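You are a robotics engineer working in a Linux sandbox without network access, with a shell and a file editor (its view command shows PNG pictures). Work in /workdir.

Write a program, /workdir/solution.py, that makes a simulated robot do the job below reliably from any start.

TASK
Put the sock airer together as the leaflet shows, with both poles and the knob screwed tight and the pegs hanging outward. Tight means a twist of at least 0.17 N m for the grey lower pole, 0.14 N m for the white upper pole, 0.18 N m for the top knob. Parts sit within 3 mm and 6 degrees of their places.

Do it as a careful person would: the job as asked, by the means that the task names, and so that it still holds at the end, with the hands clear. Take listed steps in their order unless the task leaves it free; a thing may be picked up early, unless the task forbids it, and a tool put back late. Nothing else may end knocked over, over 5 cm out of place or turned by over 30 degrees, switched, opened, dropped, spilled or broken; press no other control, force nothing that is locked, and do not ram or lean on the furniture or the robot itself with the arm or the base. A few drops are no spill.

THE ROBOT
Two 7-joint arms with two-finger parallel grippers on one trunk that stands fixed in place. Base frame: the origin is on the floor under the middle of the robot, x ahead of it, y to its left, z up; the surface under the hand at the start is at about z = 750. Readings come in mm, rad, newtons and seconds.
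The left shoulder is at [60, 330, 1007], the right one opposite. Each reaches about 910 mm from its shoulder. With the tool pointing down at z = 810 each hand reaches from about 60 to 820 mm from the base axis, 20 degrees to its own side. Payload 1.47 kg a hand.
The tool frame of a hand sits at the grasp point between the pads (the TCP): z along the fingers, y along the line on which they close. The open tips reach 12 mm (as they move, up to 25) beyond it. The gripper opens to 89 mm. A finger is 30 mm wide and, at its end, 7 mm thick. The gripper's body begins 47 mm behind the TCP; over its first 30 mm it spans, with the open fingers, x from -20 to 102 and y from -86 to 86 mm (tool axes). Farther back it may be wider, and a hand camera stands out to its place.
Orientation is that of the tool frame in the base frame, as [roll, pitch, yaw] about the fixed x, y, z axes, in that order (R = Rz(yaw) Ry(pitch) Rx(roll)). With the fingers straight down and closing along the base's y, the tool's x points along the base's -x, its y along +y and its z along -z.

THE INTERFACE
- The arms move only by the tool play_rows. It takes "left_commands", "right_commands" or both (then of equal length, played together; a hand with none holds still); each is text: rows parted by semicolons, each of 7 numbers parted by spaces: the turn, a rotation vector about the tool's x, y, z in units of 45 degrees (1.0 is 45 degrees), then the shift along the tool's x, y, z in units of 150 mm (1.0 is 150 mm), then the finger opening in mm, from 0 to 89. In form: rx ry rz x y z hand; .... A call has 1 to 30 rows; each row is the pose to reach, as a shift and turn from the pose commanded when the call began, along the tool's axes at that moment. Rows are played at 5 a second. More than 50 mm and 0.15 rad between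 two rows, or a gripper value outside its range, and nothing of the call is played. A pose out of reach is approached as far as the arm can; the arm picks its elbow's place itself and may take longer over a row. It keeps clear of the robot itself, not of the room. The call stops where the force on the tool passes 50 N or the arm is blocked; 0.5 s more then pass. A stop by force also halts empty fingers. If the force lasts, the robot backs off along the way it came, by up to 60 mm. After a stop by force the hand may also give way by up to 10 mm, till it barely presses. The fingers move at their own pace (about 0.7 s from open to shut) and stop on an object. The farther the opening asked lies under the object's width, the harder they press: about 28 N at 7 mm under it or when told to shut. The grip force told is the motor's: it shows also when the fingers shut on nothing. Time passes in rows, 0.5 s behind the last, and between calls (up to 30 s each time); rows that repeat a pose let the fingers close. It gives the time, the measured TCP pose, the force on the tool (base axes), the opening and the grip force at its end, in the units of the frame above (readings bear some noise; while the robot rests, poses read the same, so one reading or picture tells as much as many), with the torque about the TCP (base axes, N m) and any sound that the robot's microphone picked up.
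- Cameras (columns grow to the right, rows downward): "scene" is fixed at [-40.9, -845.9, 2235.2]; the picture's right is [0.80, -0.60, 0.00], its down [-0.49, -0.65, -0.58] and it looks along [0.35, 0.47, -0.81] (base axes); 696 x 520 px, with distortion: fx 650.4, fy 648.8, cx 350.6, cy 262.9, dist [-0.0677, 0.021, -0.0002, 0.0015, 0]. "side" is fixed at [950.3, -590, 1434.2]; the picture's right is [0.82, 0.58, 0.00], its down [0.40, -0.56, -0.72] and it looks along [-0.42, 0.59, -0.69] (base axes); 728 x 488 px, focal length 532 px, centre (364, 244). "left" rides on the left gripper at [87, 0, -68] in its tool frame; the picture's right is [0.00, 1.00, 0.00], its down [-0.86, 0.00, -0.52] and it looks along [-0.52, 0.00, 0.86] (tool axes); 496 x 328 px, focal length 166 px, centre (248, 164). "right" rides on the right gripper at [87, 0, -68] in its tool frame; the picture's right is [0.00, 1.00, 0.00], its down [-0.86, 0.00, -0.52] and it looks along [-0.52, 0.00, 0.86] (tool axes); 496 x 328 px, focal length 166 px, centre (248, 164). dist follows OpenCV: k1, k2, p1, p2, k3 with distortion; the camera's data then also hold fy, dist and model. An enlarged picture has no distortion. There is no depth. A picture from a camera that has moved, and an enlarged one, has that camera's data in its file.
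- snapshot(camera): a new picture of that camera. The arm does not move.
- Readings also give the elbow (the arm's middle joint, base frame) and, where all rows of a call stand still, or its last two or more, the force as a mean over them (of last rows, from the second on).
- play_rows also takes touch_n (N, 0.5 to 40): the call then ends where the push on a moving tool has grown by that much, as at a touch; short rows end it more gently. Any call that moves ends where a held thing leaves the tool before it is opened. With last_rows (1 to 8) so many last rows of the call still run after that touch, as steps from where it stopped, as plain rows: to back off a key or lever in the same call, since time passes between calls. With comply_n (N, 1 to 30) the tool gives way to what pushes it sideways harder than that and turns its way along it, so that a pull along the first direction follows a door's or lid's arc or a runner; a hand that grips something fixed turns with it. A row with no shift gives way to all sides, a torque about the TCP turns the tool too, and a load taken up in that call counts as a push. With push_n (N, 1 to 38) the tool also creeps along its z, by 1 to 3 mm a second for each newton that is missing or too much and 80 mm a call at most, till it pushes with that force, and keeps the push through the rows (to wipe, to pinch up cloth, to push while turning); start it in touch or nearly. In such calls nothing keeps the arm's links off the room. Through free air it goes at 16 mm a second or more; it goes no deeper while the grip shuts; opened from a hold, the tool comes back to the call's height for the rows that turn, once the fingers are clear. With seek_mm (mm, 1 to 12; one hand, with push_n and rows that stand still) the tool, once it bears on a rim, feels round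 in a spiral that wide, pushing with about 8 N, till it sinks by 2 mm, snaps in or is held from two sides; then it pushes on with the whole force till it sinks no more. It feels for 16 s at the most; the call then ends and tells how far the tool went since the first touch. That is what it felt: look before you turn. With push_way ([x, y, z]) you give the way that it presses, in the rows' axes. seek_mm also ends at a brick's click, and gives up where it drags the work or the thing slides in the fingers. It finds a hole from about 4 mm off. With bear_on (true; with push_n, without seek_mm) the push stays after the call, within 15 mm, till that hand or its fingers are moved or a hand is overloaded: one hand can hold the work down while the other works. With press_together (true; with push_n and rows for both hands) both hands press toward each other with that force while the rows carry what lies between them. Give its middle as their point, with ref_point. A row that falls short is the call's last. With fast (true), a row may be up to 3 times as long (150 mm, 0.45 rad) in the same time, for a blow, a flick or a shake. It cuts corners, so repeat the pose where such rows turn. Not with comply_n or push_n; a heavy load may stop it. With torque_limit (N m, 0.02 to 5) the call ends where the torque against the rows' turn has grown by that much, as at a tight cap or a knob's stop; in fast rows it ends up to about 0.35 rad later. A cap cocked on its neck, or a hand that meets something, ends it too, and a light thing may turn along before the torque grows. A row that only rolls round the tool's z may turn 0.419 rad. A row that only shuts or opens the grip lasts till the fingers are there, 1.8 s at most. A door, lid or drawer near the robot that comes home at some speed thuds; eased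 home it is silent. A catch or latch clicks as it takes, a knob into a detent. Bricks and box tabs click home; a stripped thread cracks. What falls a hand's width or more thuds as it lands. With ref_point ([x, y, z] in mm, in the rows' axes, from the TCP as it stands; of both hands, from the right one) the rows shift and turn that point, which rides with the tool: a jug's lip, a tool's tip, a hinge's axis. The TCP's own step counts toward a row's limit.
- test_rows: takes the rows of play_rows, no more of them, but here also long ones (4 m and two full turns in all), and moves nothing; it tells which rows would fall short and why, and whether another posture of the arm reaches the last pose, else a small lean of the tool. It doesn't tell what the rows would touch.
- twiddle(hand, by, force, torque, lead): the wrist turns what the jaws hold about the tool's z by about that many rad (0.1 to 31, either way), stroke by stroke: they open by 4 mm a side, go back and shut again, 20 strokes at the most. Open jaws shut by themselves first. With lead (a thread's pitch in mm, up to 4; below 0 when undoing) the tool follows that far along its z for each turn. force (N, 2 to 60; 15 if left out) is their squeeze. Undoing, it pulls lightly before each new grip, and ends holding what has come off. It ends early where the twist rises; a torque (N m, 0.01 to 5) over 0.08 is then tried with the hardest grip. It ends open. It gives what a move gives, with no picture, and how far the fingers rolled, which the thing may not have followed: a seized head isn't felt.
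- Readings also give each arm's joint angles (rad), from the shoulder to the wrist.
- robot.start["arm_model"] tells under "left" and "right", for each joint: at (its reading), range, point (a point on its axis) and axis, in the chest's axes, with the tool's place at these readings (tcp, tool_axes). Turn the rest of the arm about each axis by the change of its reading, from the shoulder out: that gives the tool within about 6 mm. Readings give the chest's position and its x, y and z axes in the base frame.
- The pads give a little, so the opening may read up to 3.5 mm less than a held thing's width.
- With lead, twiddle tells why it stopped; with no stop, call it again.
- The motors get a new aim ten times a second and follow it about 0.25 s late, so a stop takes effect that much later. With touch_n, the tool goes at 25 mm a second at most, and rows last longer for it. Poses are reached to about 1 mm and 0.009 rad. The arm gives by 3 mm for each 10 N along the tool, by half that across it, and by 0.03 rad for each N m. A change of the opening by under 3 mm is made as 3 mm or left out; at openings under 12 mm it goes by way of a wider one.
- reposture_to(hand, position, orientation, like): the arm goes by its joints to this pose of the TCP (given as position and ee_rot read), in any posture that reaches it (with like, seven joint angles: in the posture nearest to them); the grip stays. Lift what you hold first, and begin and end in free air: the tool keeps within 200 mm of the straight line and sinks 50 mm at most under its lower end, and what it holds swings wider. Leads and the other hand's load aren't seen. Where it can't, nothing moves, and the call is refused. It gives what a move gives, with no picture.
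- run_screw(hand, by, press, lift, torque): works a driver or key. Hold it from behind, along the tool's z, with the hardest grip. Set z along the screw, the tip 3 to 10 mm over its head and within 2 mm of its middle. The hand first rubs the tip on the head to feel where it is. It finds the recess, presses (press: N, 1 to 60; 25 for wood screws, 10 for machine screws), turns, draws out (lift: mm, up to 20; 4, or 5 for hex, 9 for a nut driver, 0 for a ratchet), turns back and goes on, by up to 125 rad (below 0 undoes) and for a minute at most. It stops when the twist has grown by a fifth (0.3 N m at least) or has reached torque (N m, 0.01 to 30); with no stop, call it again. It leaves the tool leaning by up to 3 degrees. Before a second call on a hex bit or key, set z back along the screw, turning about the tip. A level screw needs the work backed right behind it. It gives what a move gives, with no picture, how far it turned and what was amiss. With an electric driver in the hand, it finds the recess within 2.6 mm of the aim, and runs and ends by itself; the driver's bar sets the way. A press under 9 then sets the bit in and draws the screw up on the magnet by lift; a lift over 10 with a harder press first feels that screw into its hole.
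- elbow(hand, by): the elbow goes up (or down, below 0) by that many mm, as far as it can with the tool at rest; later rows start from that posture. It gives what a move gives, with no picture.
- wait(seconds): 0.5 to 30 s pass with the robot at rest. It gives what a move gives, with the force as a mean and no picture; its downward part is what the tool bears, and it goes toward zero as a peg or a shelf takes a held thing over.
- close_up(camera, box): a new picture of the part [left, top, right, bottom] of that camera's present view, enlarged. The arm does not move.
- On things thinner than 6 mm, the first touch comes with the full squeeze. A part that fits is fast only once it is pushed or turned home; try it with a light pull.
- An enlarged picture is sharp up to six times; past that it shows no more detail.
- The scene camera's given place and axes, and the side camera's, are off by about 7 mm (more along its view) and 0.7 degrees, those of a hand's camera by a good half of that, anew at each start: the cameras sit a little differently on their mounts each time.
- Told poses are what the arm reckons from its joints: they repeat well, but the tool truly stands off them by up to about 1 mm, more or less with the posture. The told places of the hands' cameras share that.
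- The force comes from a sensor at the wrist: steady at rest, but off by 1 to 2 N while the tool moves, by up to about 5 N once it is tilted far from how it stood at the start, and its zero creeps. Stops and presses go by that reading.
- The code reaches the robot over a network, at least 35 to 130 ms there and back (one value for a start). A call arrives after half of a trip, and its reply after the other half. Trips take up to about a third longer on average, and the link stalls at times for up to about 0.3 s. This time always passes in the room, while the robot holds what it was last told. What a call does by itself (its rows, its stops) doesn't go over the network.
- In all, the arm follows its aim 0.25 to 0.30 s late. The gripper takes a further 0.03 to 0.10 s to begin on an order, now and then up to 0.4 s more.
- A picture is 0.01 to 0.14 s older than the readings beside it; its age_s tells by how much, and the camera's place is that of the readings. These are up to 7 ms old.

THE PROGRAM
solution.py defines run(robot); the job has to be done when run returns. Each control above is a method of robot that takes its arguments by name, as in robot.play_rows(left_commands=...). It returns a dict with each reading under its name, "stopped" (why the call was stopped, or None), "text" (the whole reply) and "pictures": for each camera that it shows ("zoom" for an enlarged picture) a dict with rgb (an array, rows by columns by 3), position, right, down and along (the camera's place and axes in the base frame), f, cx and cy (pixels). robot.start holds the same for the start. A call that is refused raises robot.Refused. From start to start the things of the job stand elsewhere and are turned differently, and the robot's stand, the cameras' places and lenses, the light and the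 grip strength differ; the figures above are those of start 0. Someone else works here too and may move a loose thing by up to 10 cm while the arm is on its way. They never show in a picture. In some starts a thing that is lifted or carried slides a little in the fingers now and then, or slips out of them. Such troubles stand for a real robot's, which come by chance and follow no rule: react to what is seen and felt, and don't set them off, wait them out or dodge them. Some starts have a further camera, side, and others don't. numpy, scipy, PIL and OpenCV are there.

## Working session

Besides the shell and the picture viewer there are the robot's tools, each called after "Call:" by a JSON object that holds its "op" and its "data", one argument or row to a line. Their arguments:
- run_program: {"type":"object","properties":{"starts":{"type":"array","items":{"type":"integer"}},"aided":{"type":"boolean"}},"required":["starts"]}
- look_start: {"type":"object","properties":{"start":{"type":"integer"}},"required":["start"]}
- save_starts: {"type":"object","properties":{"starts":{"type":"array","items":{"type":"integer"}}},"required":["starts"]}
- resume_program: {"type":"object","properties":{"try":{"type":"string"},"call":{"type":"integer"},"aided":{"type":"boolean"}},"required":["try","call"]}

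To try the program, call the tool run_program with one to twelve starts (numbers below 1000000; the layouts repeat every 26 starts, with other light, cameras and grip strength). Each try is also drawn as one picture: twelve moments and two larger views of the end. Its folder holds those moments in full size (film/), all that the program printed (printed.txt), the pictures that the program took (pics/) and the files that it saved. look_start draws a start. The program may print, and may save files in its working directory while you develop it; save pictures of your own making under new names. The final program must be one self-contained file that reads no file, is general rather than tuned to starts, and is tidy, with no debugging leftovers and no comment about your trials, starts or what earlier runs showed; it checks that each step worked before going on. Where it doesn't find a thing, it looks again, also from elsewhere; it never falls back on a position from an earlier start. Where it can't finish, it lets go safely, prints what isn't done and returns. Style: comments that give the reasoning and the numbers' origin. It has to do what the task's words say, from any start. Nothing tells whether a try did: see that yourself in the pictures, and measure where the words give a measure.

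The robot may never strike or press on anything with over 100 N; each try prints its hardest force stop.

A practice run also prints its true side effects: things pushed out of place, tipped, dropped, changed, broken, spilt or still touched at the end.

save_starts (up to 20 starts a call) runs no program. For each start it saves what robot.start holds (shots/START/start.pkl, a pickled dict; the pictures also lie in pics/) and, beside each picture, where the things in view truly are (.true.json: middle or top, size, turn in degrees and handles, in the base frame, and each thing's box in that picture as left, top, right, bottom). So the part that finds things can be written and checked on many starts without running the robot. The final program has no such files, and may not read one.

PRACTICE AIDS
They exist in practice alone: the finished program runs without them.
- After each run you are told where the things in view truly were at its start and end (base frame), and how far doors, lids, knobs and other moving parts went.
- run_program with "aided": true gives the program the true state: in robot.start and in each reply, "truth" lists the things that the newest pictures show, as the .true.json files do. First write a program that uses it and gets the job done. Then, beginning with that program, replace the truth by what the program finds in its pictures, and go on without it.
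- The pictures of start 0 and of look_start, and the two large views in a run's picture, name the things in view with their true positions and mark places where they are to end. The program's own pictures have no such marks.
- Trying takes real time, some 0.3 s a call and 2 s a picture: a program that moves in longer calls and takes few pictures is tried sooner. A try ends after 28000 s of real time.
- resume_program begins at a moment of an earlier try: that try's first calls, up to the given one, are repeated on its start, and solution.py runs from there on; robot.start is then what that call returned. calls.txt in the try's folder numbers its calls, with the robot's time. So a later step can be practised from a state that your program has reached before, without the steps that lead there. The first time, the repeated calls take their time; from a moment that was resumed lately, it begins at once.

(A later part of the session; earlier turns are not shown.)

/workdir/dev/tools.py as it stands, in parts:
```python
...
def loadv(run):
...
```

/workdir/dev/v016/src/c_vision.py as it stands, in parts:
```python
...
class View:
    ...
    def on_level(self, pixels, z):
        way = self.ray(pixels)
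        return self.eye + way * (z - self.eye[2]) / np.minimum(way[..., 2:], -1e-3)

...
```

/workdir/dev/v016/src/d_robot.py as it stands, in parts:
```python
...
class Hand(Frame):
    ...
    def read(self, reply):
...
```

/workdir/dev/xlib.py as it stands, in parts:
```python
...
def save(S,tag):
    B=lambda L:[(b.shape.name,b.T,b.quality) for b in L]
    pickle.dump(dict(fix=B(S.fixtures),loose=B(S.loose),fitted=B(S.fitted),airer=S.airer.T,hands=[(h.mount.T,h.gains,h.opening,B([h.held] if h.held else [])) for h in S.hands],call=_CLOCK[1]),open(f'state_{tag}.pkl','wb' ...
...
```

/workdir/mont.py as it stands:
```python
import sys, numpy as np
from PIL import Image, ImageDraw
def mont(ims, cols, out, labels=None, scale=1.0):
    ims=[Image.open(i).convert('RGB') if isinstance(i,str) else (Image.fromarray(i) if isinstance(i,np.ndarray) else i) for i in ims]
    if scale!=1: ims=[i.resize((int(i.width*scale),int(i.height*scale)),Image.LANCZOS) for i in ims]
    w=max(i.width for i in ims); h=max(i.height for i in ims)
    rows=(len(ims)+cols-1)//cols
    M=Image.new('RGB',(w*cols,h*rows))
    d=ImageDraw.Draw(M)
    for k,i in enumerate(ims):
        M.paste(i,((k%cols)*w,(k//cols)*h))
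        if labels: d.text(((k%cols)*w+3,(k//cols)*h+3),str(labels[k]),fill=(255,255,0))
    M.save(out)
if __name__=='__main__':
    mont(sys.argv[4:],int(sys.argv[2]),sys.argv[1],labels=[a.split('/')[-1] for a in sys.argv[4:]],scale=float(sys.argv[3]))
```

Call:
{"op": "run_program", "data": {
  "starts": [13,14,15,16,17,18,19,20,21,22,23,24],
  "aided": false
}}

```text
start 13: the program ran to its end; ended at 1950 s after 1186 calls; force stops 0; side effects: none; picture: runs/016_start13/film.png
truly, at the start (base frame, mm): airer foot middle [676.0, -19.0, 767.0], turned -107.0 degrees; drip dish middle [704.0, 336.0, 767.0], turned 1.0 degrees; slotted hub middle [559.0, 357.0, 772.0], turned 145.0 degrees; lock disc middle [460.0, 242.0, 766.0], turned -12.0 degrees; airer arm middle [500.0, -221.0, 781.0], turned -90.0 degrees; hanging peg middle [565.0, -314.0, 764.0], turned -97.0 degrees; airer arm middle [550.0, -221.0, 781.0], turned -90.0 degrees; hanging peg middle [556.0, -423.0, 758.0], turned -172.0 degrees; airer arm middle [600.0, -221.0, 781.0], turned -90.0 degrees; hanging peg middle [440.0, -336.0, 764.0], turned 0.0 degrees; airer arm middle [650.0, -221.0, 781.0], turned -90.0 degrees; hanging peg middle [645.0, -444.0, 758.0], turned 126.0 degrees; airer arm middle [700.0, -221.0, 781.0], turned -90.0 degrees; hanging peg middle [826.0, -338.0, 758.0], turned -176.0 degrees; airer arm middle [750.0, -221.0, 781.0], turned -90.0 degrees; hanging peg middle [838.0, -283.0, 758.0], turned 93.0 degrees
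truly, at the end (base frame, mm): airer foot middle [517.0, -9.0, 767.0], turned -114.0 degrees; drip dish middle [516.0, -9.0, 775.0], turned -79.0 degrees; slotted hub middle [517.0, -9.0, 919.0], turned 101.0 degrees; lock disc middle [517.0, -9.0, 943.0], turned -34.0 degrees; airer arm middle [586.0, -33.0, 929.0], turned -19.0 degrees; hanging peg middle [421.0, -92.0, 923.0], turned -139.0 degrees; airer arm middle [503.0, 62.0, 928.0], turned 101.0 degrees; hanging peg middle [541.0, -133.0, 923.0], turned -79.0 degrees; airer arm middle [462.0, -56.0, 928.0], turned -139.0 degrees; hanging peg middle [398.0, 33.0, 923.0], turned 161.0 degrees; airer arm middle [572.0, 39.0, 928.0], turned 41.0 degrees; hanging peg middle [636.0, -51.0, 923.0], turned -19.0 degrees; airer arm middle [531.0, -80.0, 928.0], turned -79.0 degrees; hanging peg middle [493.0, 115.0, 923.0], turned 101.0 degrees; airer arm middle [448.0, 15.0, 928.0], turned 161.0 degrees; hanging peg middle [613.0, 74.0, 923.0], turned 41.0 degrees
The airer is put together.

start 14: the program ran to its end; ended at 2039 s after 1236 calls; force stops 0; side effects: none; picture: runs/016_start14/film.png
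truly, at the start (base frame, mm): airer foot middle [655.0, -42.0, 767.0], turned -53.0 degrees; drip dish middle [758.0, 287.0, 765.0], turned 46.0 degrees; slotted hub middle [442.0, 283.0, 772.0], turned -46.0 degrees; lock disc middle [465.0, 160.0, 766.0], turned 90.0 degrees; airer arm middle [450.0, -271.0, 781.0], turned -90.0 degrees; hanging peg middle [451.0, -443.0, 764.0], turned 74.0 degrees; airer arm middle [500.0, -271.0, 781.0], turned -90.0 degrees; hanging peg middle [389.0, -195.0, 756.0], turned -27.0 degrees; airer arm middle [550.0, -271.0, 781.0], turned -90.0 degrees; hanging peg middle [647.0, -440.0, 764.0], turned -15.0 degrees; airer arm middle [600.0, -271.0, 781.0], turned -90.0 degrees; hanging peg middle [409.0, -269.0, 762.0], turned 153.0 degrees; airer arm middle [650.0, -271.0, 781.0], turned -90.0 degrees; hanging peg middle [773.0, -294.0, 758.0], turned -158.0 degrees; airer arm middle [700.0, -271.0, 781.0], turned -90.0 degrees; hanging peg middle [773.0, -394.0, 758.0], turned -117.0 degrees
truly, at the end (base frame, mm): airer foot middle [536.0, -84.0, 767.0], turned -51.0 degrees; drip dish middle [537.0, -84.0, 775.0], turned -16.0 degrees; slotted hub middle [537.0, -84.0, 919.0], turned -85.0 degrees; lock disc middle [537.0, -84.0, 943.0], turned 64.0 degrees; airer arm middle [596.0, -42.0, 929.0], turned 35.0 degrees; hanging peg middle [640.0, -11.0, 923.0], turned 35.0 degrees; airer arm middle [530.0, -11.0, 929.0], turned 95.0 degrees; hanging peg middle [434.0, -157.0, 923.0], turned -144.0 degrees; airer arm middle [603.0, -114.0, 928.0], turned -25.0 degrees; hanging peg middle [525.0, 42.0, 923.0], turned 95.0 degrees; airer arm middle [477.0, -126.0, 928.0], turned -144.0 degrees; hanging peg middle [422.0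, -31.0, 923.0], turned 155.0 degrees; airer arm middle [543.0, -156.0, 928.0], turned -85.0 degrees; hanging peg middle [548.0, -210.0, 923.0], turned -85.0 degrees; airer arm middle [470.0, -54.0, 929.0], turned 155.0 degrees; hanging peg middle [652.0, -136.0, 923.0], turned -25.0 degrees
The airer is put together.

start 15: the program ran to its end; ended at 1821 s after 1162 calls; force stops 0; side effects: none; picture: runs/016_start15/film.png
truly, at the start (base frame, mm): airer foot middle [655.0, 86.0, 767.0], turned 76.0 degrees; drip dish middle [718.0, 420.0, 767.0], turned 30.0 degrees; slotted hub middle [572.0, 477.0, 772.0], turned -93.0 degrees; lock disc middle [416.0, 319.0, 766.0], turned 87.0 degrees; airer arm middle [450.0, -121.0, 781.0], turned -90.0 degrees; hanging peg middle [601.0, -276.0, 764.0], turned -5.0 degrees; airer arm middle [500.0, -121.0, 781.0], turned -90.0 degrees; hanging peg middle [589.0, -225.0, 790.0], turned 81.0 degrees; airer arm middle [550.0, -121.0, 781.0], turned -90.0 degrees; hanging peg middle [574.0, -305.0, 771.0], turned -168.0 degrees; airer arm middle [600.0, -121.0, 781.0], turned -90.0 degrees; hanging peg middle [500.0, -325.0, 758.0], turned -173.0 degrees; airer arm middle [650.0, -121.0, 781.0], turned -90.0 degrees; hanging peg middle [737.0, -202.0, 763.0], turned 2.0 degrees; airer arm middle [700.0, -121.0, 781.0], turned -90.0 degrees; hanging peg middle [791.0, -237.0, 758.0], turned -114.0 degrees
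truly, at the end (base frame, mm): airer foot middle [468.0, 34.0, 767.0], turned 70.0 degrees; drip dish middle [468.0, 34.0, 775.0], turned -49.0 degrees; slotted hub middle [468.0, 34.0, 919.0], turned -139.0 degrees; lock disc middle [468.0, 34.0, 943.0], turned 44.0 degrees; airer arm middle [523.0, 81.0, 929.0], turned 41.0 degrees; hanging peg middle [372.0, -48.0, 923.0], turned -139.0 degrees; airer arm middle [399.0, 59.0, 928.0], turned 160.0 degrees; hanging peg middle [491.0, -90.0, 923.0], turned -80.0 degrees; airer arm middle [537.0, 10.0, 929.0], turned -19.0 degrees; hanging peg middle [445.0, 158.0, 923.0], turned 101.0 degrees; airer arm middle [481.0, -38.0, 928.0], turned -80.0 degrees; hanging peg middle [349.0, 77.0, 923.0], turned 160.0 degrees; airer arm middle [455.0, 106.0, 928.0], turned 101.0 degrees; hanging peg middle [587.0, -8.0, 923.0], turned -19.0 degrees; airer arm middle [413.0, -13.0, 928.0], turned -139.0 degrees; hanging peg middle [564.0, 116.0, 923.0], turned 40.0 degrees
The airer is put together.

start 16: the program ran to its end; ended at 1922 s after 1224 calls; force stops 0; side effects: none; picture: runs/016_start16/film.png
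truly, at the start (base frame, mm): airer foot middle [687.0, -109.0, 767.0], turned 78.0 degrees; drip dish middle [788.0, 221.0, 767.0], turned 168.0 degrees; slotted hub middle [538.0, 275.0, 772.0], turned 160.0 degrees; lock disc middle [490.0, 75.0, 766.0], turned 139.0 degrees; airer arm middle [500.0, -321.0, 781.0], turned -90.0 degrees; hanging peg middle [657.0, -476.0, 764.0], turned -133.0 degrees; airer arm middle [550.0, -321.0, 781.0], turned -90.0 degrees; hanging peg middle [710.0, -485.0, 764.0], turned -47.0 degrees; airer arm middle [600.0, -321.0, 781.0], turned -90.0 degrees; hanging peg middle [548.0, -482.0, 764.0], turned 59.0 degrees; airer arm middle [650.0, -321.0, 781.0], turned -90.0 degrees; hanging peg middle [487.0, -506.0, 763.0], turned -106.0 degrees; airer arm middle [700.0, -321.0, 781.0], turned -90.0 degrees; hanging peg middle [722.0, -406.0, 764.0], turned 84.0 degrees; airer arm middle [750.0, -321.0, 781.0], turned -90.0 degrees; hanging peg middle [831.0, -436.0, 758.0], turned -136.0 degrees
truly, at the end (base frame, mm): airer foot middle [517.0, -139.0, 767.0], turned 71.0 degrees; drip dish middle [516.0, -140.0, 775.0], turned 109.0 degrees; slotted hub middle [517.0, -139.0, 919.0], turned -96.0 degrees; lock disc middle [517.0, -139.0, 943.0], turned -1.0 degrees; airer arm middle [526.0, -67.0, 928.0], turned 84.0 degrees; hanging peg middle [415.0, -64.0, 923.0], turned 144.0 degrees; airer arm middle [576.0, -183.0, 929.0], turned -37.0 degrees; hanging peg middle [634.0, -90.0, 923.0], turned 24.0 degrees; airer arm middle [459.0, -96.0, 928.0], turned 144.0 degrees; hanging peg middle [532.0, -14.0, 923.0], turned 84.0 degrees; airer arm middle [451.0, -169.0, 928.0], turned -156.0 degrees; hanging peg middle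 [503.0, -265.0, 923.0], turned -96.0 degrees; airer arm middle [509.0, -212.0, 928.0], turned -96.0 degrees; hanging peg middle [401.0, -190.0, 923.0], turned -156.0 degrees; airer arm middle [584.0, -111.0, 929.0], turned 24.0 degrees; hanging peg middle [619.0, -215.0, 923.0], turned -37.0 degrees
The airer is put together.

start 17: the program ran to its end; ended at 1903 s after 1213 calls; force stops 0; side effects: none; picture: runs/016_start17/film.png
truly, at the start (base frame, mm): airer foot middle [697.0, -62.0, 767.0], turned -127.0 degrees; drip dish middle [693.0, 287.0, 767.0], turned 94.0 degrees; slotted hub middle [535.0, 295.0, 772.0], turned -138.0 degrees; lock disc middle [491.0, 173.0, 766.0], turned 23.0 degrees; airer arm middle [503.0, -267.0, 781.0], turned -89.0 degrees; hanging peg middle [584.0, -473.0, 756.0], turned 85.0 degrees; airer arm middle [553.0, -266.0, 781.0], turned -89.0 degrees; hanging peg middle [491.0, -363.0, 764.0], turned -92.0 degrees; airer arm middle [603.0, -265.0, 781.0], turned -89.0 degrees; hanging peg middle [643.0, -448.0, 764.0], turned 150.0 degrees; airer arm middle [653.0, -264.0, 781.0], turned -89.0 degrees; hanging peg middle [506.0, -429.0, 764.0], turned -39.0 degrees; airer arm middle [703.0, -263.0, 781.0], turned -89.0 degrees; hanging peg middle [839.0, -368.0, 758.0], turned 74.0 degrees; airer arm middle [753.0, -262.0, 781.0], turned -89.0 degrees; hanging peg middle [748.0, -336.0, 764.0], turned -67.0 degrees
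truly, at the end (base frame, mm): airer foot middle [520.0, -43.0, 767.0], turned -135.0 degrees; drip dish middle [520.0, -43.0, 775.0], turned -6.0 degrees; slotted hub middle [520.0, -43.0, 919.0], turned -177.0 degrees; lock disc middle [520.0, -43.0, 943.0], turned 3.0 degrees; airer arm middle [554.0, 22.0, 928.0], turned 63.0 degrees; hanging peg middle [588.0, -150.0, 923.0], turned -58.0 degrees; airer arm middle [559.0, -104.0, 928.0], turned -58.0 degrees; hanging peg middle [394.0, -49.0, 923.0], turned -177.0 degrees; airer arm middle [481.0, 19.0, 928.0], turned 123.0 degrees; hanging peg middle [579.0, 70.0, 923.0], turned 63.0 degrees; airer arm middle [448.0, -46.0, 928.0], turned -177.0 degrees; hanging peg middle [462.0, -155.0, 923.0], turned -117.0 degrees; airer arm middle [593.0, -39.0, 929.0], turned 3.0 degrees; hanging peg middle [647.0, -37.0, 923.0], turned 3.0 degrees; airer arm middle [487.0, -107.0, 928.0], turned -117.0 degrees; hanging peg middle [452.0, 64.0, 923.0], turned 123.0 degrees
The airer is put together.

start 18: the program ran to its end; ended at 1486 s after 793 calls; force stops 0; side effects: none; picture: runs/016_start18/film.png
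truly, at the start (base frame, mm): airer foot middle [640.0, 93.0, 767.0], turned -73.0 degrees; drip dish middle [763.0, 383.0, 767.0], turned -11.0 degrees; slotted hub middle [572.0, 419.0, 772.0], turned -9.0 degrees; lock disc middle [455.0, 351.0, 764.0], turned 129.0 degrees; airer arm middle [500.0, -121.0, 781.0], turned -90.0 degrees; hanging peg middle [641.0, -290.0, 764.0], turned -60.0 degrees; airer arm middle [550.0, -121.0, 781.0], turned -90.0 degrees; hanging peg middle [508.0, -273.0, 764.0], turned 103.0 degrees; airer arm middle [600.0, -121.0, 781.0], turned -90.0 degrees; hanging peg middle [602.0, -288.0, 764.0], turned 158.0 degrees; airer arm middle [650.0, -121.0, 781.0], turned -90.0 degrees; hanging peg middle [568.0, -333.0, 758.0], turned 31.0 degrees; airer arm middle [700.0, -121.0, 781.0], turned -90.0 degrees; hanging peg middle [784.0, -207.0, 763.0], turned 4.0 degrees; airer arm middle [750.0, -121.0, 781.0], turned -90.0 degrees; hanging peg middle [822.0, -261.0, 756.0], turned -125.0 degrees
truly, at the end (base frame, mm): airer foot middle [518.0, 31.0, 767.0], turned -77.0 degrees; drip dish middle [519.0, 31.0, 775.0], turned -34.0 degrees; slotted hub middle [518.0, 31.0, 919.0], turned -62.0 degrees; lock disc middle [455.0, 351.0, 764.0], turned 129.0 degrees; airer arm middle [557.0, 93.0, 926.0], turned 58.0 degrees; hanging peg middle [641.0, -290.0, 764.0], turned -60.0 degrees; airer arm middle [552.0, -33.0, 926.0], turned -62.0 degrees; hanging peg middle [508.0, -273.0, 764.0], turned 103.0 degrees; airer arm middle [479.0, -31.0, 926.0], turned -122.0 degrees; hanging peg middle [602.0, -288.0, 764.0], turned 158.0 degrees; airer arm middle [484.0, 96.0, 926.0], turned 118.0 degrees; hanging peg middle [568.0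, -333.0, 758.0], turned 31.0 degrees; airer arm middle [654.0, -26.0, 754.0], turned -151.0 degrees; hanging peg middle [784.0, -207.0, 763.0], turned 4.0 degrees; airer arm middle [445.0, 34.0, 926.0], turned 178.0 degrees; hanging peg middle [822.0, -261.0, 756.0], turned -125.0 degrees
Not done: there is no getting at the arm. Still to fit: 1 x arm, 1 x lock disc, 1 x knob, 6 x peg. The threads have not had their last check.

start 19: the program ran to its end; ended at 712 s after 485 calls; force stops 0; side effects: none; picture: runs/016_start19/film.png
truly, at the start (base frame, mm): airer foot middle [665.0, -117.0, 767.0], turned -73.0 degrees; drip dish middle [752.0, 212.0, 765.0], turned 76.0 degrees; slotted hub middle [436.0, 213.0, 772.0], turned 131.0 degrees; lock disc middle [431.0, 58.0, 766.0], turned -77.0 degrees; airer arm middle [450.0, -321.0, 781.0], turned -90.0 degrees; hanging peg middle [643.0, -500.0, 764.0], turned -133.0 degrees; airer arm middle [500.0, -321.0, 781.0], turned -90.0 degrees; hanging peg middle [578.0, -393.0, 764.0], turned -52.0 degrees; airer arm middle [549.0, -319.0, 781.0], turned -92.0 degrees; hanging peg middle [533.0, -509.0, 763.0], turned -47.0 degrees; airer arm middle [600.0, -320.0, 781.0], turned -90.0 degrees; hanging peg middle [548.0, -467.0, 764.0], turned -45.0 degrees; airer arm middle [650.0, -321.0, 781.0], turned -90.0 degrees; hanging peg middle [759.0, -324.0, 764.0], turned 168.0 degrees; airer arm middle [700.0, -321.0, 781.0], turned -90.0 degrees; hanging peg middle [780.0, -398.0, 758.0], turned -154.0 degrees
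truly, at the end (base frame, mm): airer foot middle [464.0, -144.0, 767.0], turned -65.0 degrees; drip dish middle [463.0, -144.0, 775.0], turned 14.0 degrees; slotted hub middle [436.0, 213.0, 772.0], turned 131.0 degrees; lock disc middle [431.0, 58.0, 766.0], turned -77.0 degrees; airer arm middle [450.0, -321.0, 781.0], turned -90.0 degrees; hanging peg middle [643.0, -500.0, 764.0], turned -133.0 degrees; airer arm middle [500.0, -321.0, 781.0], turned -90.0 degrees; hanging peg middle [578.0, -393.0, 764.0], turned -52.0 degrees; airer arm middle [549.0, -319.0, 781.0], turned -92.0 degrees; hanging peg middle [533.0, -509.0, 763.0], turned -47.0 degrees; airer arm middle [600.0, -320.0, 781.0], turned -90.0 degrees; hanging peg middle [548.0, -467.0, 764.0], turned -45.0 degrees; airer arm middle [650.0, -321.0, 781.0], turned -90.0 degrees; hanging peg middle [759.0, -324.0, 764.0], turned 168.0 degrees; airer arm middle [700.0, -321.0, 781.0], turned -90.0 degrees; hanging peg middle [780.0, -398.0, 758.0], turned -154.0 degrees
Not done: there is no getting at the grey pole. Still to fit: 1 x grey pole, 1 x white pole, 1 x hub, 6 x arm, 1 x lock disc, 1 x knob, 6 x peg. The threads have not had their last check.

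start 20: the program ran to its end; ended at 445 s after 336 calls; force stops 0; side effects: none; picture: runs/016_start20/film.png
truly, at the start (base frame, mm): airer foot middle [684.0, -52.0, 767.0], turned 79.0 degrees; drip dish middle [853.0, 286.0, 765.0], turned 116.0 degrees; slotted hub middle [559.0, 265.0, 772.0], turned 126.0 degrees; lock disc middle [564.0, 96.0, 766.0], turned -81.0 degrees; airer arm middle [550.0, -271.0, 781.0], turned -90.0 degrees; hanging peg middle [549.0, -488.0, 756.0], turned 122.0 degrees; airer arm middle [600.0, -271.0, 781.0], turned -90.0 degrees; hanging peg middle [595.0, -351.0, 764.0], turned -112.0 degrees; airer arm middle [650.0, -271.0, 781.0], turned -90.0 degrees; hanging peg middle [693.0, -477.0, 758.0], turned -11.0 degrees; airer arm middle [700.0, -271.0, 781.0], turned -90.0 degrees; hanging peg middle [752.0, -495.0, 756.0], turned -46.0 degrees; airer arm middle [750.0, -271.0, 781.0], turned -90.0 degrees; hanging peg middle [750.0, -396.0, 792.0], turned -90.0 degrees; airer arm middle [800.0, -271.0, 781.0], turned -90.0 degrees; hanging peg middle [803.0, -423.0, 764.0], turned 80.0 degrees
truly, at the end (base frame, mm): airer foot middle [567.0, -114.0, 767.0], turned 75.0 degrees; drip dish middle [567.0, -115.0, 775.0], turned 94.0 degrees; slotted hub middle [559.0, 265.0, 772.0], turned 126.0 degrees; lock disc middle [564.0, 96.0, 766.0], turned -81.0 degrees; airer arm middle [550.0, -271.0, 781.0], turned -90.0 degrees; hanging peg middle [549.0, -488.0, 756.0], turned 122.0 degrees; airer arm middle [600.0, -271.0, 781.0], turned -90.0 degrees; hanging peg middle [595.0, -351.0, 764.0], turned -112.0 degrees; airer arm middle [650.0, -271.0, 781.0], turned -90.0 degrees; hanging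 peg middle [693.0, -477.0, 758.0], turned -11.0 degrees; airer arm middle [700.0, -271.0, 781.0], turned -90.0 degrees; hanging peg middle [752.0, -495.0, 756.0], turned -46.0 degrees; airer arm middle [750.0, -271.0, 781.0], turned -90.0 degrees; hanging peg middle [750.0, -396.0, 792.0], turned -90.0 degrees; airer arm middle [800.0, -271.0, 781.0], turned -90.0 degrees; hanging peg middle [803.0, -423.0, 764.0], turned 80.0 degrees
Not done: there is no getting at the grey pole. Still to fit: 1 x grey pole, 1 x white pole, 1 x hub, 6 x arm, 1 x lock disc, 1 x knob, 6 x peg. The threads have not had their last check.

start 21: the program ran to its end; ended at 1583 s after 856 calls; force stops 0; side effects: none; picture: runs/016_start21/film.png
truly, at the start (base frame, mm): airer foot middle [681.0, 111.0, 767.0], turned 5.0 degrees; drip dish middle [727.0, 407.0, 767.0], turned -60.0 degrees; slotted hub middle [562.0, 458.0, 772.0], turned 123.0 degrees; lock disc middle [543.0, 345.0, 766.0], turned -21.0 degrees; airer arm middle [500.0, -121.0, 781.0], turned -90.0 degrees; hanging peg middle [453.0, -103.0, 762.0], turned -61.0 degrees; airer arm middle [550.0, -121.0, 781.0], turned -90.0 degrees; hanging peg middle [675.0, -330.0, 758.0], turned 115.0 degrees; airer arm middle [600.0, -121.0, 781.0], turned -90.0 degrees; hanging peg middle [769.0, -321.0, 756.0], turned -107.0 degrees; airer arm middle [650.0, -121.0, 781.0], turned -90.0 degrees; hanging peg middle [548.0, -317.0, 760.0], turned -89.0 degrees; airer arm middle [700.0, -121.0, 781.0], turned -90.0 degrees; hanging peg middle [822.0, -283.0, 756.0], turned 47.0 degrees; airer arm middle [750.0, -121.0, 781.0], turned -90.0 degrees; hanging peg middle [823.0, -163.0, 756.0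], turned 111.0 degrees
truly, at the end (base frame, mm): airer foot middle [517.0, 81.0, 767.0], turned 4.0 degrees; drip dish middle [517.0, 80.0, 775.0], turned -120.0 degrees; slotted hub middle [517.0, 80.0, 919.0], turned 119.0 degrees; lock disc middle [543.0, 345.0, 766.0], turned -21.0 degrees; airer arm middle [482.0, 145.0, 926.0], turned 119.0 degrees; hanging peg middle [453.0, -103.0, 762.0], turned -61.0 degrees; airer arm middle [552.0, 16.0, 926.0], turned -61.0 degrees; hanging peg middle [675.0, -330.0, 758.0], turned 115.0 degrees; airer arm middle [444.0, 83.0, 926.0], turned 178.0 degrees; hanging peg middle [769.0, -321.0, 756.0], turned -107.0 degrees; airer arm middle [479.0, 18.0, 926.0], turned -121.0 degrees; hanging peg middle [548.0, -317.0, 760.0], turned -89.0 degrees; airer arm middle [555.0, 143.0, 926.0], turned 59.0 degrees; hanging peg middle [822.0, -283.0, 756.0], turned 47.0 degrees; airer arm middle [644.0, 17.0, 754.0], turned 84.0 degrees; hanging peg middle [823.0, -163.0, 756.0], turned 111.0 degrees
Not done: there is no getting at the arm. Still to fit: 1 x arm, 1 x lock disc, 1 x knob, 6 x peg. The threads have not had their last check.

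start 22: the program ran to its end; ended at 1156 s after 744 calls; force stops 0; side effects: none; picture: runs/016_start22/film.png
truly, at the start (base frame, mm): airer foot middle [695.0, -44.0, 767.0], turned -2.0 degrees; drip dish middle [763.0, 305.0, 767.0], turned 90.0 degrees; slotted hub middle [599.0, 376.0, 772.0], turned -125.0 degrees; lock disc middle [519.0, 241.0, 766.0], turned -62.0 degrees; airer arm middle [550.0, -221.0, 781.0], turned -90.0 degrees; hanging peg middle [772.0, -428.0, 756.0], turned -113.0 degrees; airer arm middle [600.0, -221.0, 781.0], turned -90.0 degrees; hanging peg middle [484.0, -328.0, 756.0], turned 38.0 degrees; airer arm middle [650.0, -221.0, 781.0], turned -90.0 degrees; hanging peg middle [562.0, -390.0, 764.0], turned 29.0 degrees; airer arm middle [700.0, -221.0, 781.0], turned -90.0 degrees; hanging peg middle [583.0, -297.0, 764.0], turned -2.0 degrees; airer arm middle [750.0, -221.0, 781.0], turned -90.0 degrees; hanging peg middle [733.0, -379.0, 764.0], turned -49.0 degrees; airer arm middle [800.0, -221.0, 781.0], turned -90.0 degrees; hanging peg middle [766.0, -310.0, 764.0], turned 62.0 degrees
truly, at the end (base frame, mm): airer foot middle [567.0, -12.0, 767.0], turned 2.0 degrees; drip dish middle [567.0, -11.0, 775.0], turned 49.0 degrees; slotted hub middle [567.0, -11.0, 919.0], turned -162.0 degrees; lock disc middle [519.0, 241.0, 766.0], turned -62.0 degrees; airer arm middle [582.0, 60.0, 926.0], turned 78.0 degrees; hanging peg middle [772.0, -428.0, 756.0], turned -113.0 degrees; airer arm middle [622.0, -60.0, 926.0], turned -42.0 degrees; hanging peg middle [484.0, -328.0, 756.0], turned 38.0 degrees; airer arm middle [498.0, -34.0, 926.0], turned -162.0 degrees; hanging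 peg middle [562.0, -390.0, 764.0], turned 29.0 degrees; airer arm middle [513.0, 38.0, 926.0], turned 138.0 degrees; hanging peg middle [583.0, -297.0, 764.0], turned -2.0 degrees; airer arm middle [552.0, -83.0, 926.0], turned -102.0 degrees; hanging peg middle [733.0, -379.0, 764.0], turned -49.0 degrees; airer arm middle [800.0, -221.0, 781.0], turned -90.0 degrees; hanging peg middle [766.0, -310.0, 764.0], turned 62.0 degrees
Not done: there is no getting at the arm. Still to fit: 1 x arm, 1 x lock disc, 1 x knob, 6 x peg. The threads have not had their last check.

start 23: the program ran to its end; ended at 1492 s after 793 calls; force stops 0; side effects: none; picture: runs/016_start23/film.png
truly, at the start (base frame, mm): airer foot middle [711.0, 105.0, 767.0], turned 69.0 degrees; drip dish middle [753.0, 400.0, 767.0], turned 115.0 degrees; slotted hub middle [606.0, 490.0, 771.0], turned -69.0 degrees; lock disc middle [477.0, 279.0, 766.0], turned -158.0 degrees; airer arm middle [500.0, -121.0, 781.0], turned -90.0 degrees; hanging peg middle [438.0, -248.0, 756.0], turned 8.0 degrees; airer arm middle [550.0, -121.0, 781.0], turned -90.0 degrees; hanging peg middle [531.0, -325.0, 756.0], turned -84.0 degrees; airer arm middle [600.0, -121.0, 781.0], turned -90.0 degrees; hanging peg middle [732.0, -332.0, 758.0], turned -8.0 degrees; airer arm middle [650.0, -121.0, 781.0], turned -90.0 degrees; hanging peg middle [591.0, -291.0, 764.0], turned -32.0 degrees; airer arm middle [700.0, -121.0, 781.0], turned -90.0 degrees; hanging peg middle [737.0, -272.0, 764.0], turned 99.0 degrees; airer arm middle [750.0, -121.0, 781.0], turned -90.0 degrees; hanging peg middle [763.0, -196.0, 764.0], turned -91.0 degrees
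truly, at the end (base frame, mm): airer foot middle [519.0, 43.0, 767.0], turned 64.0 degrees; drip dish middle [519.0, 42.0, 775.0], turned 38.0 degrees; slotted hub middle [519.0, 43.0, 919.0], turned -115.0 degrees; lock disc middle [477.0, 279.0, 766.0], turned -158.0 degrees; airer arm middle [592.0, 49.0, 926.0], turned 5.0 degrees; hanging peg middle [438.0, -248.0, 756.0], turned 8.0 degrees; airer arm middle [477.0, 103.0, 926.0], turned 125.0 degrees; hanging peg middle [531.0, -325.0, 756.0], turned -84.0 degrees; airer arm middle [561.0, -17.0, 926.0], turned -55.0 degrees; hanging peg middle [732.0, -332.0, 758.0], turned -8.0 degrees; airer arm middle [488.0, -23.0, 926.0], turned -115.0 degrees; hanging peg middle [591.0, -291.0, 764.0], turned -32.0 degrees; airer arm middle [551.0, 109.0, 926.0], turned 65.0 degrees; hanging peg middle [737.0, -272.0, 764.0], turned 99.0 degrees; airer arm middle [520.0, -120.0, 762.0], turned 170.0 degrees; hanging peg middle [763.0, -196.0, 764.0], turned -91.0 degrees
Not done: there is no getting at the arm. Still to fit: 1 x arm, 1 x lock disc, 1 x knob, 6 x peg. The threads have not had their last check.

start 24: the program ran to its end; ended at 638 s after 468 calls; force stops 0; side effects: none; picture: runs/016_start24/film.png
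truly, at the start (base frame, mm): airer foot middle [587.0, 39.0, 767.0], turned -91.0 degrees; drip dish middle [743.0, 370.0, 767.0], turned 90.0 degrees; slotted hub middle [545.0, 352.0, 772.0], turned 92.0 degrees; lock disc middle [437.0, 324.0, 766.0], turned 167.0 degrees; airer arm middle [450.0, -171.0, 781.0], turned -90.0 degrees; hanging peg middle [579.0, -388.0, 758.0], turned 97.0 degrees; airer arm middle [500.0, -171.0, 781.0], turned -90.0 degrees; hanging peg middle [624.0, -241.0, 766.0], turned -94.0 degrees; airer arm middle [550.0, -171.0, 781.0], turned -90.0 degrees; hanging peg middle [448.0, -315.0, 764.0], turned -93.0 degrees; airer arm middle [600.0, -171.0, 781.0], turned -90.0 degrees; hanging peg middle [668.0, -376.0, 760.0], turned 19.0 degrees; airer arm middle [650.0, -171.0, 781.0], turned -89.0 degrees; hanging peg middle [737.0, -162.0, 763.0], turned 2.0 degrees; airer arm middle [699.0, -171.0, 781.0], turned -90.0 degrees; hanging peg middle [741.0, -270.0, 763.0], turned 118.0 degrees
truly, at the end (base frame, mm): airer foot middle [478.0, -2.0, 767.0], turned -96.0 degrees; drip dish middle [479.0, -2.0, 775.0], turned 27.0 degrees; slotted hub middle [545.0, 352.0, 772.0], turned 92.0 degrees; lock disc middle [437.0, 324.0, 766.0], turned 167.0 degrees; airer arm middle [450.0, -171.0, 781.0], turned -90.0 degrees; hanging peg middle [579.0, -388.0, 758.0], turned 97.0 degrees; airer arm middle [500.0, -171.0, 781.0], turned -90.0 degrees; hanging peg middle [624.0, -241.0, 766.0], turned -94.0 degrees; airer arm middle [550.0, -171.0, 781.0], turned -90.0 degrees; hanging peg middle [448.0, -315.0, 764.0], turned -93.0 degrees; airer arm middle [600.0, -171.0, 781.0], turned -90.0 degrees; hanging peg middle [668.0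, -376.0, 760.0], turned 19.0 degrees; airer arm middle [650.0, -171.0, 781.0], turned -89.0 degrees; hanging peg middle [737.0, -162.0, 763.0], turned 2.0 degrees; airer arm middle [699.0, -171.0, 781.0], turned -90.0 degrees; hanging peg middle [741.0, -270.0, 763.0], turned 118.0 degrees
Not done: there is no getting at the grey pole. Still to fit: 1 x grey pole, 1 x white pole, 1 x hub, 6 x arm, 1 x lock disc, 1 x knob, 6 x peg. The threads have not had their last check.
```

```bash
cd /workdir; for s in 19 20 24; do echo "== $s"; grep -v '   \. [lr] ' runs/016_start$s/log.txt | grep -E "leaflet|found <(grey|white|knob|hub|lock)|no grasp|DRAG|TROUBLE|PICK" | cut -c1-210 | awk '{k=$5$6$7$8; if(c[k]++<1)print}' | head -14; done
```

```text
== 19
[15 21 4 p4] <leaflet [ 802.  -120.5  749.4] tilt0.0 yaw-0.5 q0.78> <board [569.7 161.4 750. ] tilt0.0 yaw0.1 q0.59> <rack [ 567.6 -312.1  749.2] tilt0.0 yaw-0.0 q0.49>
[144 165 15 p50] <leaflet [ 805.4 -123.1  751.9] tilt0.0 yaw-0.8 q0.86> <board [575.4 155.9 749.1] tilt0.0 yaw0.1 q0.73> <rack [ 574.9 -321.   748.3] tilt0.0 yaw0.0 q0.87>
[144 165 18 p50] found <hub [436.7 213.2 758. ] tilt0.2 yaw10.8 q0.91>
[144 165 19 p50] found <lock disc [432.1  58.6 758.3] tilt0.5 yaw-0.0 q0.83>
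[144 165 20 p50] found <knob [632.2 286.7 755.3] tilt20.2 yaw0.3 q0.91>
[144 165 24 p50] found <white pole [620.5  80.7 758.1] tilt0.1 yaw-0.0 q0.93>
[181 250 44 p63] PICK left <dish [751.2 212.9 756.7] tilt6.9 yaw0.4 q0.86> w 3 cost 0 True T([707.5  172.25 793.29] [-154.1   72.1    0.6]) 27
[277 365 52 p91] found <grey pole [ 466.1 -309.9  752.7] tilt4.6 yaw0.0 q0.68>
[277 365 52 p91] PICK right <grey pole [ 466.1 -309.9  752.7] tilt4.6 yaw0.0 q0.68> w 24 cost 0 True T([ 467.06 -315.23  819.53] [-175.4    0.     1.3]) 48
[283 375 52 p92] TROUBLE the grey pole is not where it was
[305 402 59 p99] no grasp <grey pole [ 436.  -336.5  760.8] tilt90.2 yaw89.3 q0.71> 72 0
[305 402 59 p99] TROUBLE there is no getting at the grey pole
[404 582 121 p135] found <grey pole [350.5 255.3 751.6] tilt7.4 yaw-0.9 q0.60>
[404 582 121 p135] PICK left <grey pole [350.5 255.3 751.6] tilt7.4 yaw-0.9 q0.60> w 24 cost 0 True T([358.75 258.09 818.01] [173.2 -31.7 -10. ]) 48
== 20
[17 21 4 p4] <leaflet [927.8 -78.8 750.1] tilt0.0 yaw-1.3 q0.74> <board [677.8 200.9 749.4] tilt0.0 yaw1.1 q0.51> <rack [ 685.3 -274.7  750.4] tilt0.0 yaw-1.3 q0.47>
[149 163 15 p48] <leaflet [913.3 -75.6 751.6] tilt0.0 yaw-1.3 q0.92> <board [675.3 204.1 749.4] tilt0.0 yaw-0.2 q0.86> <rack [ 675.4 -271.2  749.8] tilt0.0 yaw0.0 q0.85>
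[149 163 17 p48] found <hub [558.8 264.3 758.3] tilt0.4 yaw5.7 q0.94>
[149 163 19 p48] found <lock disc [563.8  95.4 758.1] tilt0.1 yaw-0.1 q0.90>
[149 163 19 p48] found <knob [660.9 213.2 758.5] tilt1.9 yaw0.2 q0.91>
[149 163 20 p48] found <grey pole [869.6 130.  750.5] tilt2.2 yaw0.0 q0.90>
[149 163 23 p48] found <white pole [719.9 129.2 758. ] tilt0.1 yaw0.0 q0.90>
[168 223 45 p52] PICK left <dish [850.9 284.8 756.7] tilt6.9 yaw0.7 q0.81> w 3 cost 1 True T([818.6  232.57 795.94] [-165.3   47.2  -24.5]) 27
[211 275 46 p59] no grasp <grey pole [869.6 130.  750.5] tilt2.2 yaw0.0 q0.90> 12 0
[211 275 46 p59] TROUBLE there is no getting at the grey pole
[226 293 47 p62] found <grey pole [868.5 130.5 750. ] tilt0.1 yaw0.0 q0.95>
[240 310 48 p65] found <grey pole [868.9 130.4 750. ] tilt0.0 yaw0.0 q0.95>
[248 325 49 p68] found <grey pole [868.7 130.6 750. ] tilt0.1 yaw-0.0 q0.87>
[262 342 51 p71] found <grey pole [868.3 130.3 750. ] tilt0.0 yaw-0.0 q0.91>
== 24
[17 21 4 p4] <leaflet [794.7  15.5 750. ] tilt0.0 yaw3.6 q0.61> <board [580.8 292.3 750. ] tilt0.0 yaw1.4 q0.52> <rack [ 567.9 -170.2  749.3] tilt0.0 yaw-0.6 q0.91>
[145 160 15 p50] <leaflet [800.2  15.7 752.4] tilt0.0 yaw4.2 q0.99> <board [581.9 297.9 748.8] tilt0.0 yaw1.5 q0.86> <rack [ 575.4 -171.1  748.8] tilt0.0 yaw-0.0 q0.88>
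[145 160 17 p50] found <hub [544.9 351.6 758.1] tilt0.2 yaw31.5 q0.95>
[145 160 18 p50] found <lock disc [437.8 323.5 759.1] tilt1.9 yaw-0.1 q0.92>
[145 160 19 p50] found <knob [545.  272.9 758.5] tilt1.9 yaw-0.1 q0.84>
[145 160 24 p50] found <white pole [628.2 223.8 758. ] tilt0.2 yaw0.0 q0.90>
[181 238 44 p63] PICK left <dish [742.7 368.7 757.6] tilt8.0 yaw0.2 q0.85> w 3 cost 0 True T([716.21 314.47 793.17] [-162.9   44.5    5.8]) 27
[256 322 49 p82] found <grey pole [357.4  53.  752.8] tilt13.7 yaw-2.2 q0.72>
[256 322 49 p82] PICK left <grey pole [357.4  53.  752.8] tilt13.7 yaw-2.2 q0.72> w 24 cost 0 True T([371.72  59.91 817.9 ] [158.5 -60.1 -14.1]) 48
[262 332 49 p83] TROUBLE the grey pole is not where it was
[270 339 58 p86] found <grey pole [366.3  -3.3 763.7] tilt91.7 yaw-1.7 q0.37>
[270 339 58 p86] PICK right <grey pole [366.3  -3.3 763.7] tilt91.7 yaw-1.7 q0.37> w 24 cost 0.50 False T([362.87 -19.71 780.  ] [124.7 120.8  12.4]) 48
[289 370 68 p90] found <grey pole [ 437.7 -142.6  767.1] tilt94.5 yaw91.9 q0.57>
[289 370 68 p90] no grasp <grey pole [ 437.7 -142.6  767.1] tilt94.5 yaw91.9 q0.57> 88 0
```

```bash
cd /workdir; for s in 18 21 22 23; do echo "== $s"; grep -v '   \. [lr] ' runs/016_start$s/log.txt | sed -n '/SAVED arm1/,$p' | cut -c1-210 | head -12; done
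```

```text
== 18
[661 1075 93 p144] === SAVED arm1
[661 1075 93 p144] no grasp <arm [700.1  -5.2 754.1] tilt90.8 yaw-151.3 q0.78> 8 0
[661 1075 96 p144] LOST <arm [700.1  -5.2 754.1] tilt90.8 yaw-151.3 q0.78>
[661 1075 96 p144] TROUBLE there is no getting at the arm
[678 1098 120 p147] found <arm [699.7  -5.6 754.5] tilt88.4 yaw-151.4 q0.77>
[678 1098 120 p147] no grasp <arm [699.7  -5.6 754.5] tilt88.4 yaw-151.4 q0.77> 8 0
[678 1098 123 p147] LOST <arm [699.7  -5.6 754.5] tilt88.4 yaw-151.4 q0.77>
[678 1098 123 p147] TROUBLE there is no getting at the arm
[691 1139 143 p150] found <arm [699.9  -5.7 754.9] tilt87.4 yaw-151.4 q0.82>
[691 1139 143 p150] no grasp <arm [699.9  -5.7 754.9] tilt87.4 yaw-151.4 q0.82> 6 0
[691 1139 146 p150] LOST <arm [699.9  -5.7 754.9] tilt87.4 yaw-151.4 q0.82>
[691 1139 146 p150] TROUBLE there is no getting at the arm
== 21
[603 1004 74 p132] === SAVED arm1
[603 1004 74 p132] PICK right <arm [749.8 -70.2 777.7] tilt0.4 yaw-90.0 q0.97> w 8 cost 0.30 True T([ 749.73 -117.96  798.59] [-116.4 -116.7  -20.9]) 32
[608 1014 75 p133] hover 0.93 [-0.16 -0.17  0.32]
[615 1023 75 p134] held 0.83 1 T([-0.56 -0.03  0.42] [ 0.1  0.1 -0.2])
[615 1023 76 p134] SET DOWN right arm T([654.96  10.13 807.73] [ 127.3 -127.3    0. ])
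[621 1040 76 p134] LOST <arm [654.7 -27.7 768. ] tilt20.1 yaw90.1 q0.83>
[621 1040 76 p134] TROUBLE the arm cannot be fitted as it is held
[636 1058 95 p137] found <arm [757.7 -91.5 754. ] tilt94.2 yaw-178.3 q0.72>
[636 1058 95 p137] no grasp <arm [757.7 -91.5 754. ] tilt94.2 yaw-178.3 q0.72> 2 0
[636 1058 95 p137] LOST <arm [757.7 -91.5 754. ] tilt94.2 yaw-178.3 q0.72>
[636 1058 95 p137] TROUBLE there is no getting at the arm
[648 1090 114 p140] found <arm [ 683.6 -159.3  753.5] tilt95.4 yaw-93.5 q0.78>
== 22
[625 984 65 p131] === SAVED arm1
[625 984 65 p131] no grasp <arm [ 799.6 -170.3  777.9] tilt0.4 yaw-89.8 q0.94> 0 0
[625 984 65 p131] LOST <arm [ 799.6 -170.3  777.9] tilt0.4 yaw-89.8 q0.94>
[625 984 65 p131] TROUBLE there is no getting at the arm
[638 998 69 p134] found <arm [ 799.9 -171.1  777.7] tilt0.1 yaw-90.1 q0.95>
[638 998 69 p134] no grasp <arm [ 799.9 -171.1  777.7] tilt0.1 yaw-90.1 q0.95> 0 0
[638 998 69 p134] LOST <arm [ 799.9 -171.1  777.7] tilt0.1 yaw-90.1 q0.95>
[638 998 69 p134] TROUBLE there is no getting at the arm
[648 1012 73 p137] found <arm [ 800.  -170.9  777.7] tilt0.1 yaw-90.1 q0.96>
[648 1012 73 p137] no grasp <arm [ 800.  -170.9  777.7] tilt0.1 yaw-90.1 q0.96> 0 0
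[648 1012 73 p137] LOST <arm [ 800.  -170.9  777.7] tilt0.1 yaw-90.1 q0.96>
[648 1012 73 p137] TROUBLE there is no getting at the arm
== 23
[589 958 64 p134] === SAVED arm1
[589 958 64 p134] PICK right <arm [750.6 -69.7 777.9] tilt0.2 yaw-89.9 q0.94> w 8 cost 0.30 True T([ 750.64 -117.56  798.6 ] [-116.2 -116.4  -20.7]) 32
[595 969 65 p135] hover 0.94 [-0.52 -0.16  0.43]
[602 978 65 p136] held 0.89 1 T([-0.15 -0.09  0.41] [ 0.2 -0.1 -0.2])
[602 978 65 p136] FIT right arm [-11.   -19.05 175.  ] T([449.21  37.78 945.72] [-176.3   -7.1  -31.1])
[608 989 65 p136] TROUBLE the right hand was stopped on its way: stopped (right hand): the held thing left the tool; the commanded pose is now the measured one
[609 990 65 p136] LOST <arm [667.4 -41.7 963.8] tilt0.4 yaw-104.4 q0.89>
[622 1004 84 p139] found <arm [ 727.7 -129.4  770.3] tilt61.4 yaw164.5 q0.53>
[622 1004 84 p139] no grasp <arm [ 727.7 -129.4  770.3] tilt61.4 yaw164.5 q0.53> 4 0
[622 1004 84 p139] LOST <arm [ 727.7 -129.4  770.3] tilt61.4 yaw164.5 q0.53>
[622 1004 84 p139] TROUBLE there is no getting at the arm
[633 1035 104 p142] found <arm [ 731.2 -117.5  762.6] tilt90.7 yaw165.9 q0.73>
```

```bash
cd /workdir; grep -v '   \. [lr] ' runs/016_start18/log.txt | sed -n '/SAVED arm6/,/SAVED arm1/p' | grep -E "SAVED|PICK|TROUBLE|SET|FIT|PASS" | cut -c1-170 | head -30; echo; for s in 13 14 15 16 17 18 21 22 23; do echo "== $s" $(grep TROUBLE runs/016_start$s/log.txt | sed -E 's/^\[([0-9]+)[^]]*\] TROUBLE/\1/' | head -6 | cut -c1-90 | tr '\n' ';'); done; N=20 ./rng 016_start23 597 608 all; cat sv
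```

```text
[411 732 63 p94] === SAVED arm6
[411 732 63 p94] PICK right <arm [500.1 -70.  777.8] tilt0.2 yaw-89.9 q0.94> w 8 cost 0 True T([ 500.2  -112.02  799.61] [ 127.2 -127.1   -0.3]) 32
[428 757 63 p96] FIT right arm [-11.    19.05 175.  ] T([552.15  85.44 946.75] [157.5  87.1   0. ])
[467 809 65 p103] === SAVED arm5
[467 809 65 p103] PICK right <arm [550.2 -70.  777.8] tilt0.1 yaw-90.0 q0.75> w 8 cost 0 True T([ 550.31 -112.01  799.62] [ 127.3 -127.2   -0.2]) 32
[481 828 65 p105] FIT right arm [ 22.   0. 175.] T([547.52 -25.67 946.86] [154.1 -93.    0.1])
[509 860 66 p112] === SAVED arm4
[509 860 67 p112] PICK right <arm [600.2 -70.1 777.7] tilt0.2 yaw-90.0 q0.93> w 8 cost 0.30 True T([ 600.24 -117.88  798.59] [-116.3 -116.3  -20.4]) 32
[521 878 67 p114] FIT right arm [ 11.   -19.05 175.  ] T([480.75 -27.68 945.49] [-147.2  -81.6  -26.1])
[550 914 68 p121] === SAVED arm3
[550 914 69 p121] PICK right <arm [650.4 -70.1 777.8] tilt0.0 yaw-90.0 q0.93> w 8 cost 0 True T([ 650.38 -112.09  799.63] [-127.3 -127.2   -0.1]) 32
[563 931 69 p123] FIT right arm [-22.   0. 175.] T([488.07  87.98 945.96] [-154.    93.1   -0.2])
[594 975 71 p130] === SAVED arm2
[594 975 71 p130] PICK right <arm [700.4 -70.  777.8] tilt0.1 yaw-89.9 q0.89> w 8 cost 0 True T([ 700.42 -112.05  799.64] [-127.2 -127.4   -0.2]) 32
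[606 993 72 p132] FIT right arm [ 11.    19.05 175.  ] T([582.17  28.59 946.23] [  -4.2 -179.7   -0.2])
[607 994 72 p132] TROUBLE the right hand was stopped on its way: stopped (right hand): the held thing left the tool; the commanded pose is now the measured one
[617 1004 91 p135] PICK right <arm [750.4 -70.2 777.9] tilt0.1 yaw-89.9 q0.94> w 8 cost 0.30 True T([ 750.43 -118.04  798.62] [-116.3 -116.4  -20.7]) 32
[629 1039 91 p137] FIT right arm [-11.   -19.05 175.  ] T([448.21  34.5  945.5 ] [176.8  -3.8  31.2])
[661 1075 93 p144] === SAVED arm1

== 13
== 14 284 there is no getting at the grey pole;297 there is no getting at the grey pole;
== 15 877 the peg is not where it was;921 the peg does not go down;1026 the peg is not where it was;
== 16
== 17
== 18 181 lifting the dish was stopped: stopped in row 6 (left hand): the held thing left the to;203 the fingers met something at the dish;607 the right hand was stopped on its way: stopped (right hand): the held thing left the t;661 there is no getting at the arm;678 there is no getting at the arm;691 there is no getting at the arm;
== 21 621 the arm cannot be fitted as it is held;636 there is no getting at the arm;648 there is no getting at the arm;658 there is no getting at the arm;670 there is no getting at the arm;678 there is no getting at the arm;
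== 22 625 there is no getting at the arm;638 there is no getting at the arm;648 there is no getting at the arm;658 there is no getting at the arm;668 there is no getting at the arm;678 there is no getting at the arm;
== 23 608 the right hand was stopped on its way: stopped (right hand): the held thing left the t;622 there is no getting at the arm;641 there is no getting at the arm;661 there is no getting at the arm;674 there is no getting at the arm;688 there is no getting at the arm;
597 p135 . r play {'touch_n': 6.0} [750. -117.4 799.6] e [-0.1 0.3 0.6] F [0.5 -0.4 -0.6] M [0.09 0.07 0.06] w 31.80 0.10
598 p135 . r play [750. -117.7 799.4] e [-0.1 0. 0.4] F [0.4 -0.3 -0.5] M [0.07 0.05 0.05] w 8.00 28.00
599 p135 . r play {'touch_n': 12} [750.1 -117.8 814.5] e [-0. -0.1 0.5] F [0.5 -0.1 -0.6] M [0.05 0.06 0.05] w 8.00 27.60
600 p135 . r play [750.3 -117.7 844.6] e [0.2 0. 0.6] F [0.4 -0.2 -1.] M [0.07 0.06 0.05] w 8.00 28.20
601 p135 . r wait {'seconds': 0.5} [750.3 -117.6 844.3] e [0.2 0.1 0.3] F [0.5 -0.2 -0.8] M [0.07 0.07 0.05] w 8.00 28.00
602 p136 held 0.89 1 T([-0.15 -0.09 0.41] [0.2 -0.1 -0.2])
602 p136 FIT right arm [-11. -19.05 175.] T([449.21 37.78 945.72] [-176.3 -7.1 -31.1])
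603 p136 . l repo [396.3 62.8 1008.4] e [0.8 -0.5 0.1] F [0.4 -0.9 -1.1] M [-0.06 -0.24 0.1] w 87.80 0.00
604 p136 . l repo [434.2 323.2 1018.1] e [0.4 -0.1 -0.1] F [0.2 -1.1 -1.2] M [0.16 -0.16 0.16] w 87.80 0.20
605 p136 . l repo [356. 428.1 1010.3] e [0.6 -0.2 -0.2] F [-0.4 -0.5 -0.4] M [0.07 -0.08 -0.03] w 87.80 0.10
606 p136 . l repo [350.4 439.6 1080.] e [0.4 -0.4 0.] F [-0.8 0.4 0.] M [-0.08 -0.14 -0.02] w 87.50 0.10
607 p136 . r repo [693. -135.3 954.7] e [0. -0.2 0.3] F [0.6 -0.6 -1.2] M [0.14 0.07 0.05] w 8.00 28.30
608 p136 . r repo [654.7 -89.3 984.2] e [0. 0. 0.] F [1.6 -0.1 -1.1] M [0.14 0.16 0.11] w 0.00 23.30 heard: thud stopped (right hand): the held thing left the tool
608 p136 TROUBLE the right hand was stopped on its way: stopped (right hand): the held thing left the tool; the commanded pose is now the measured one
#!/usr/bin/env python
# sv RUN n[:m] ... : views n drawn with the state as of view m (default n+1); n- = raw
exec(open('/workdir/dev/tools.py').read())
V=loadv(sys.argv[1]); ims=[]
for a in sys.argv[2:]:
    raw=a.endswith('-'); n,*m=map(int,a.rstrip('-').split(':')); v=V[n](); B=[] if raw else [b for b in V[min(len(V)-1,m[0] if m else n+1)]().state if b.shape.tint]
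    ims.append(draw(v,B,[v.other],gamma=.7))
mont.mont(ims,min(3,len(ims)) if len(ims)!=4 else 2,'/workdir/pics/a.png',sys.argv[2:])
```

```bash
cd /workdir; python - <<'EOF'
exec(open('/workdir/dev/tools.py').read())
ims=[]
for s in (19,20,24):
    V=loadv(f'016_start{s}'); vs=[v for v in (V[i]() for i in range(30,42)) if v.d['side']=='left' and v.f>200]
    vs=[v for v in vs if v.on_level(np.array([[248,164.]]),750)[0,0]>600][:2]
    ims.append(np.hstack([v.rgb for v in vs]))
from PIL import Image; Image.fromarray(np.vstack(ims)).save('pics/a.png')
EOF
```

```text
(no output)
```

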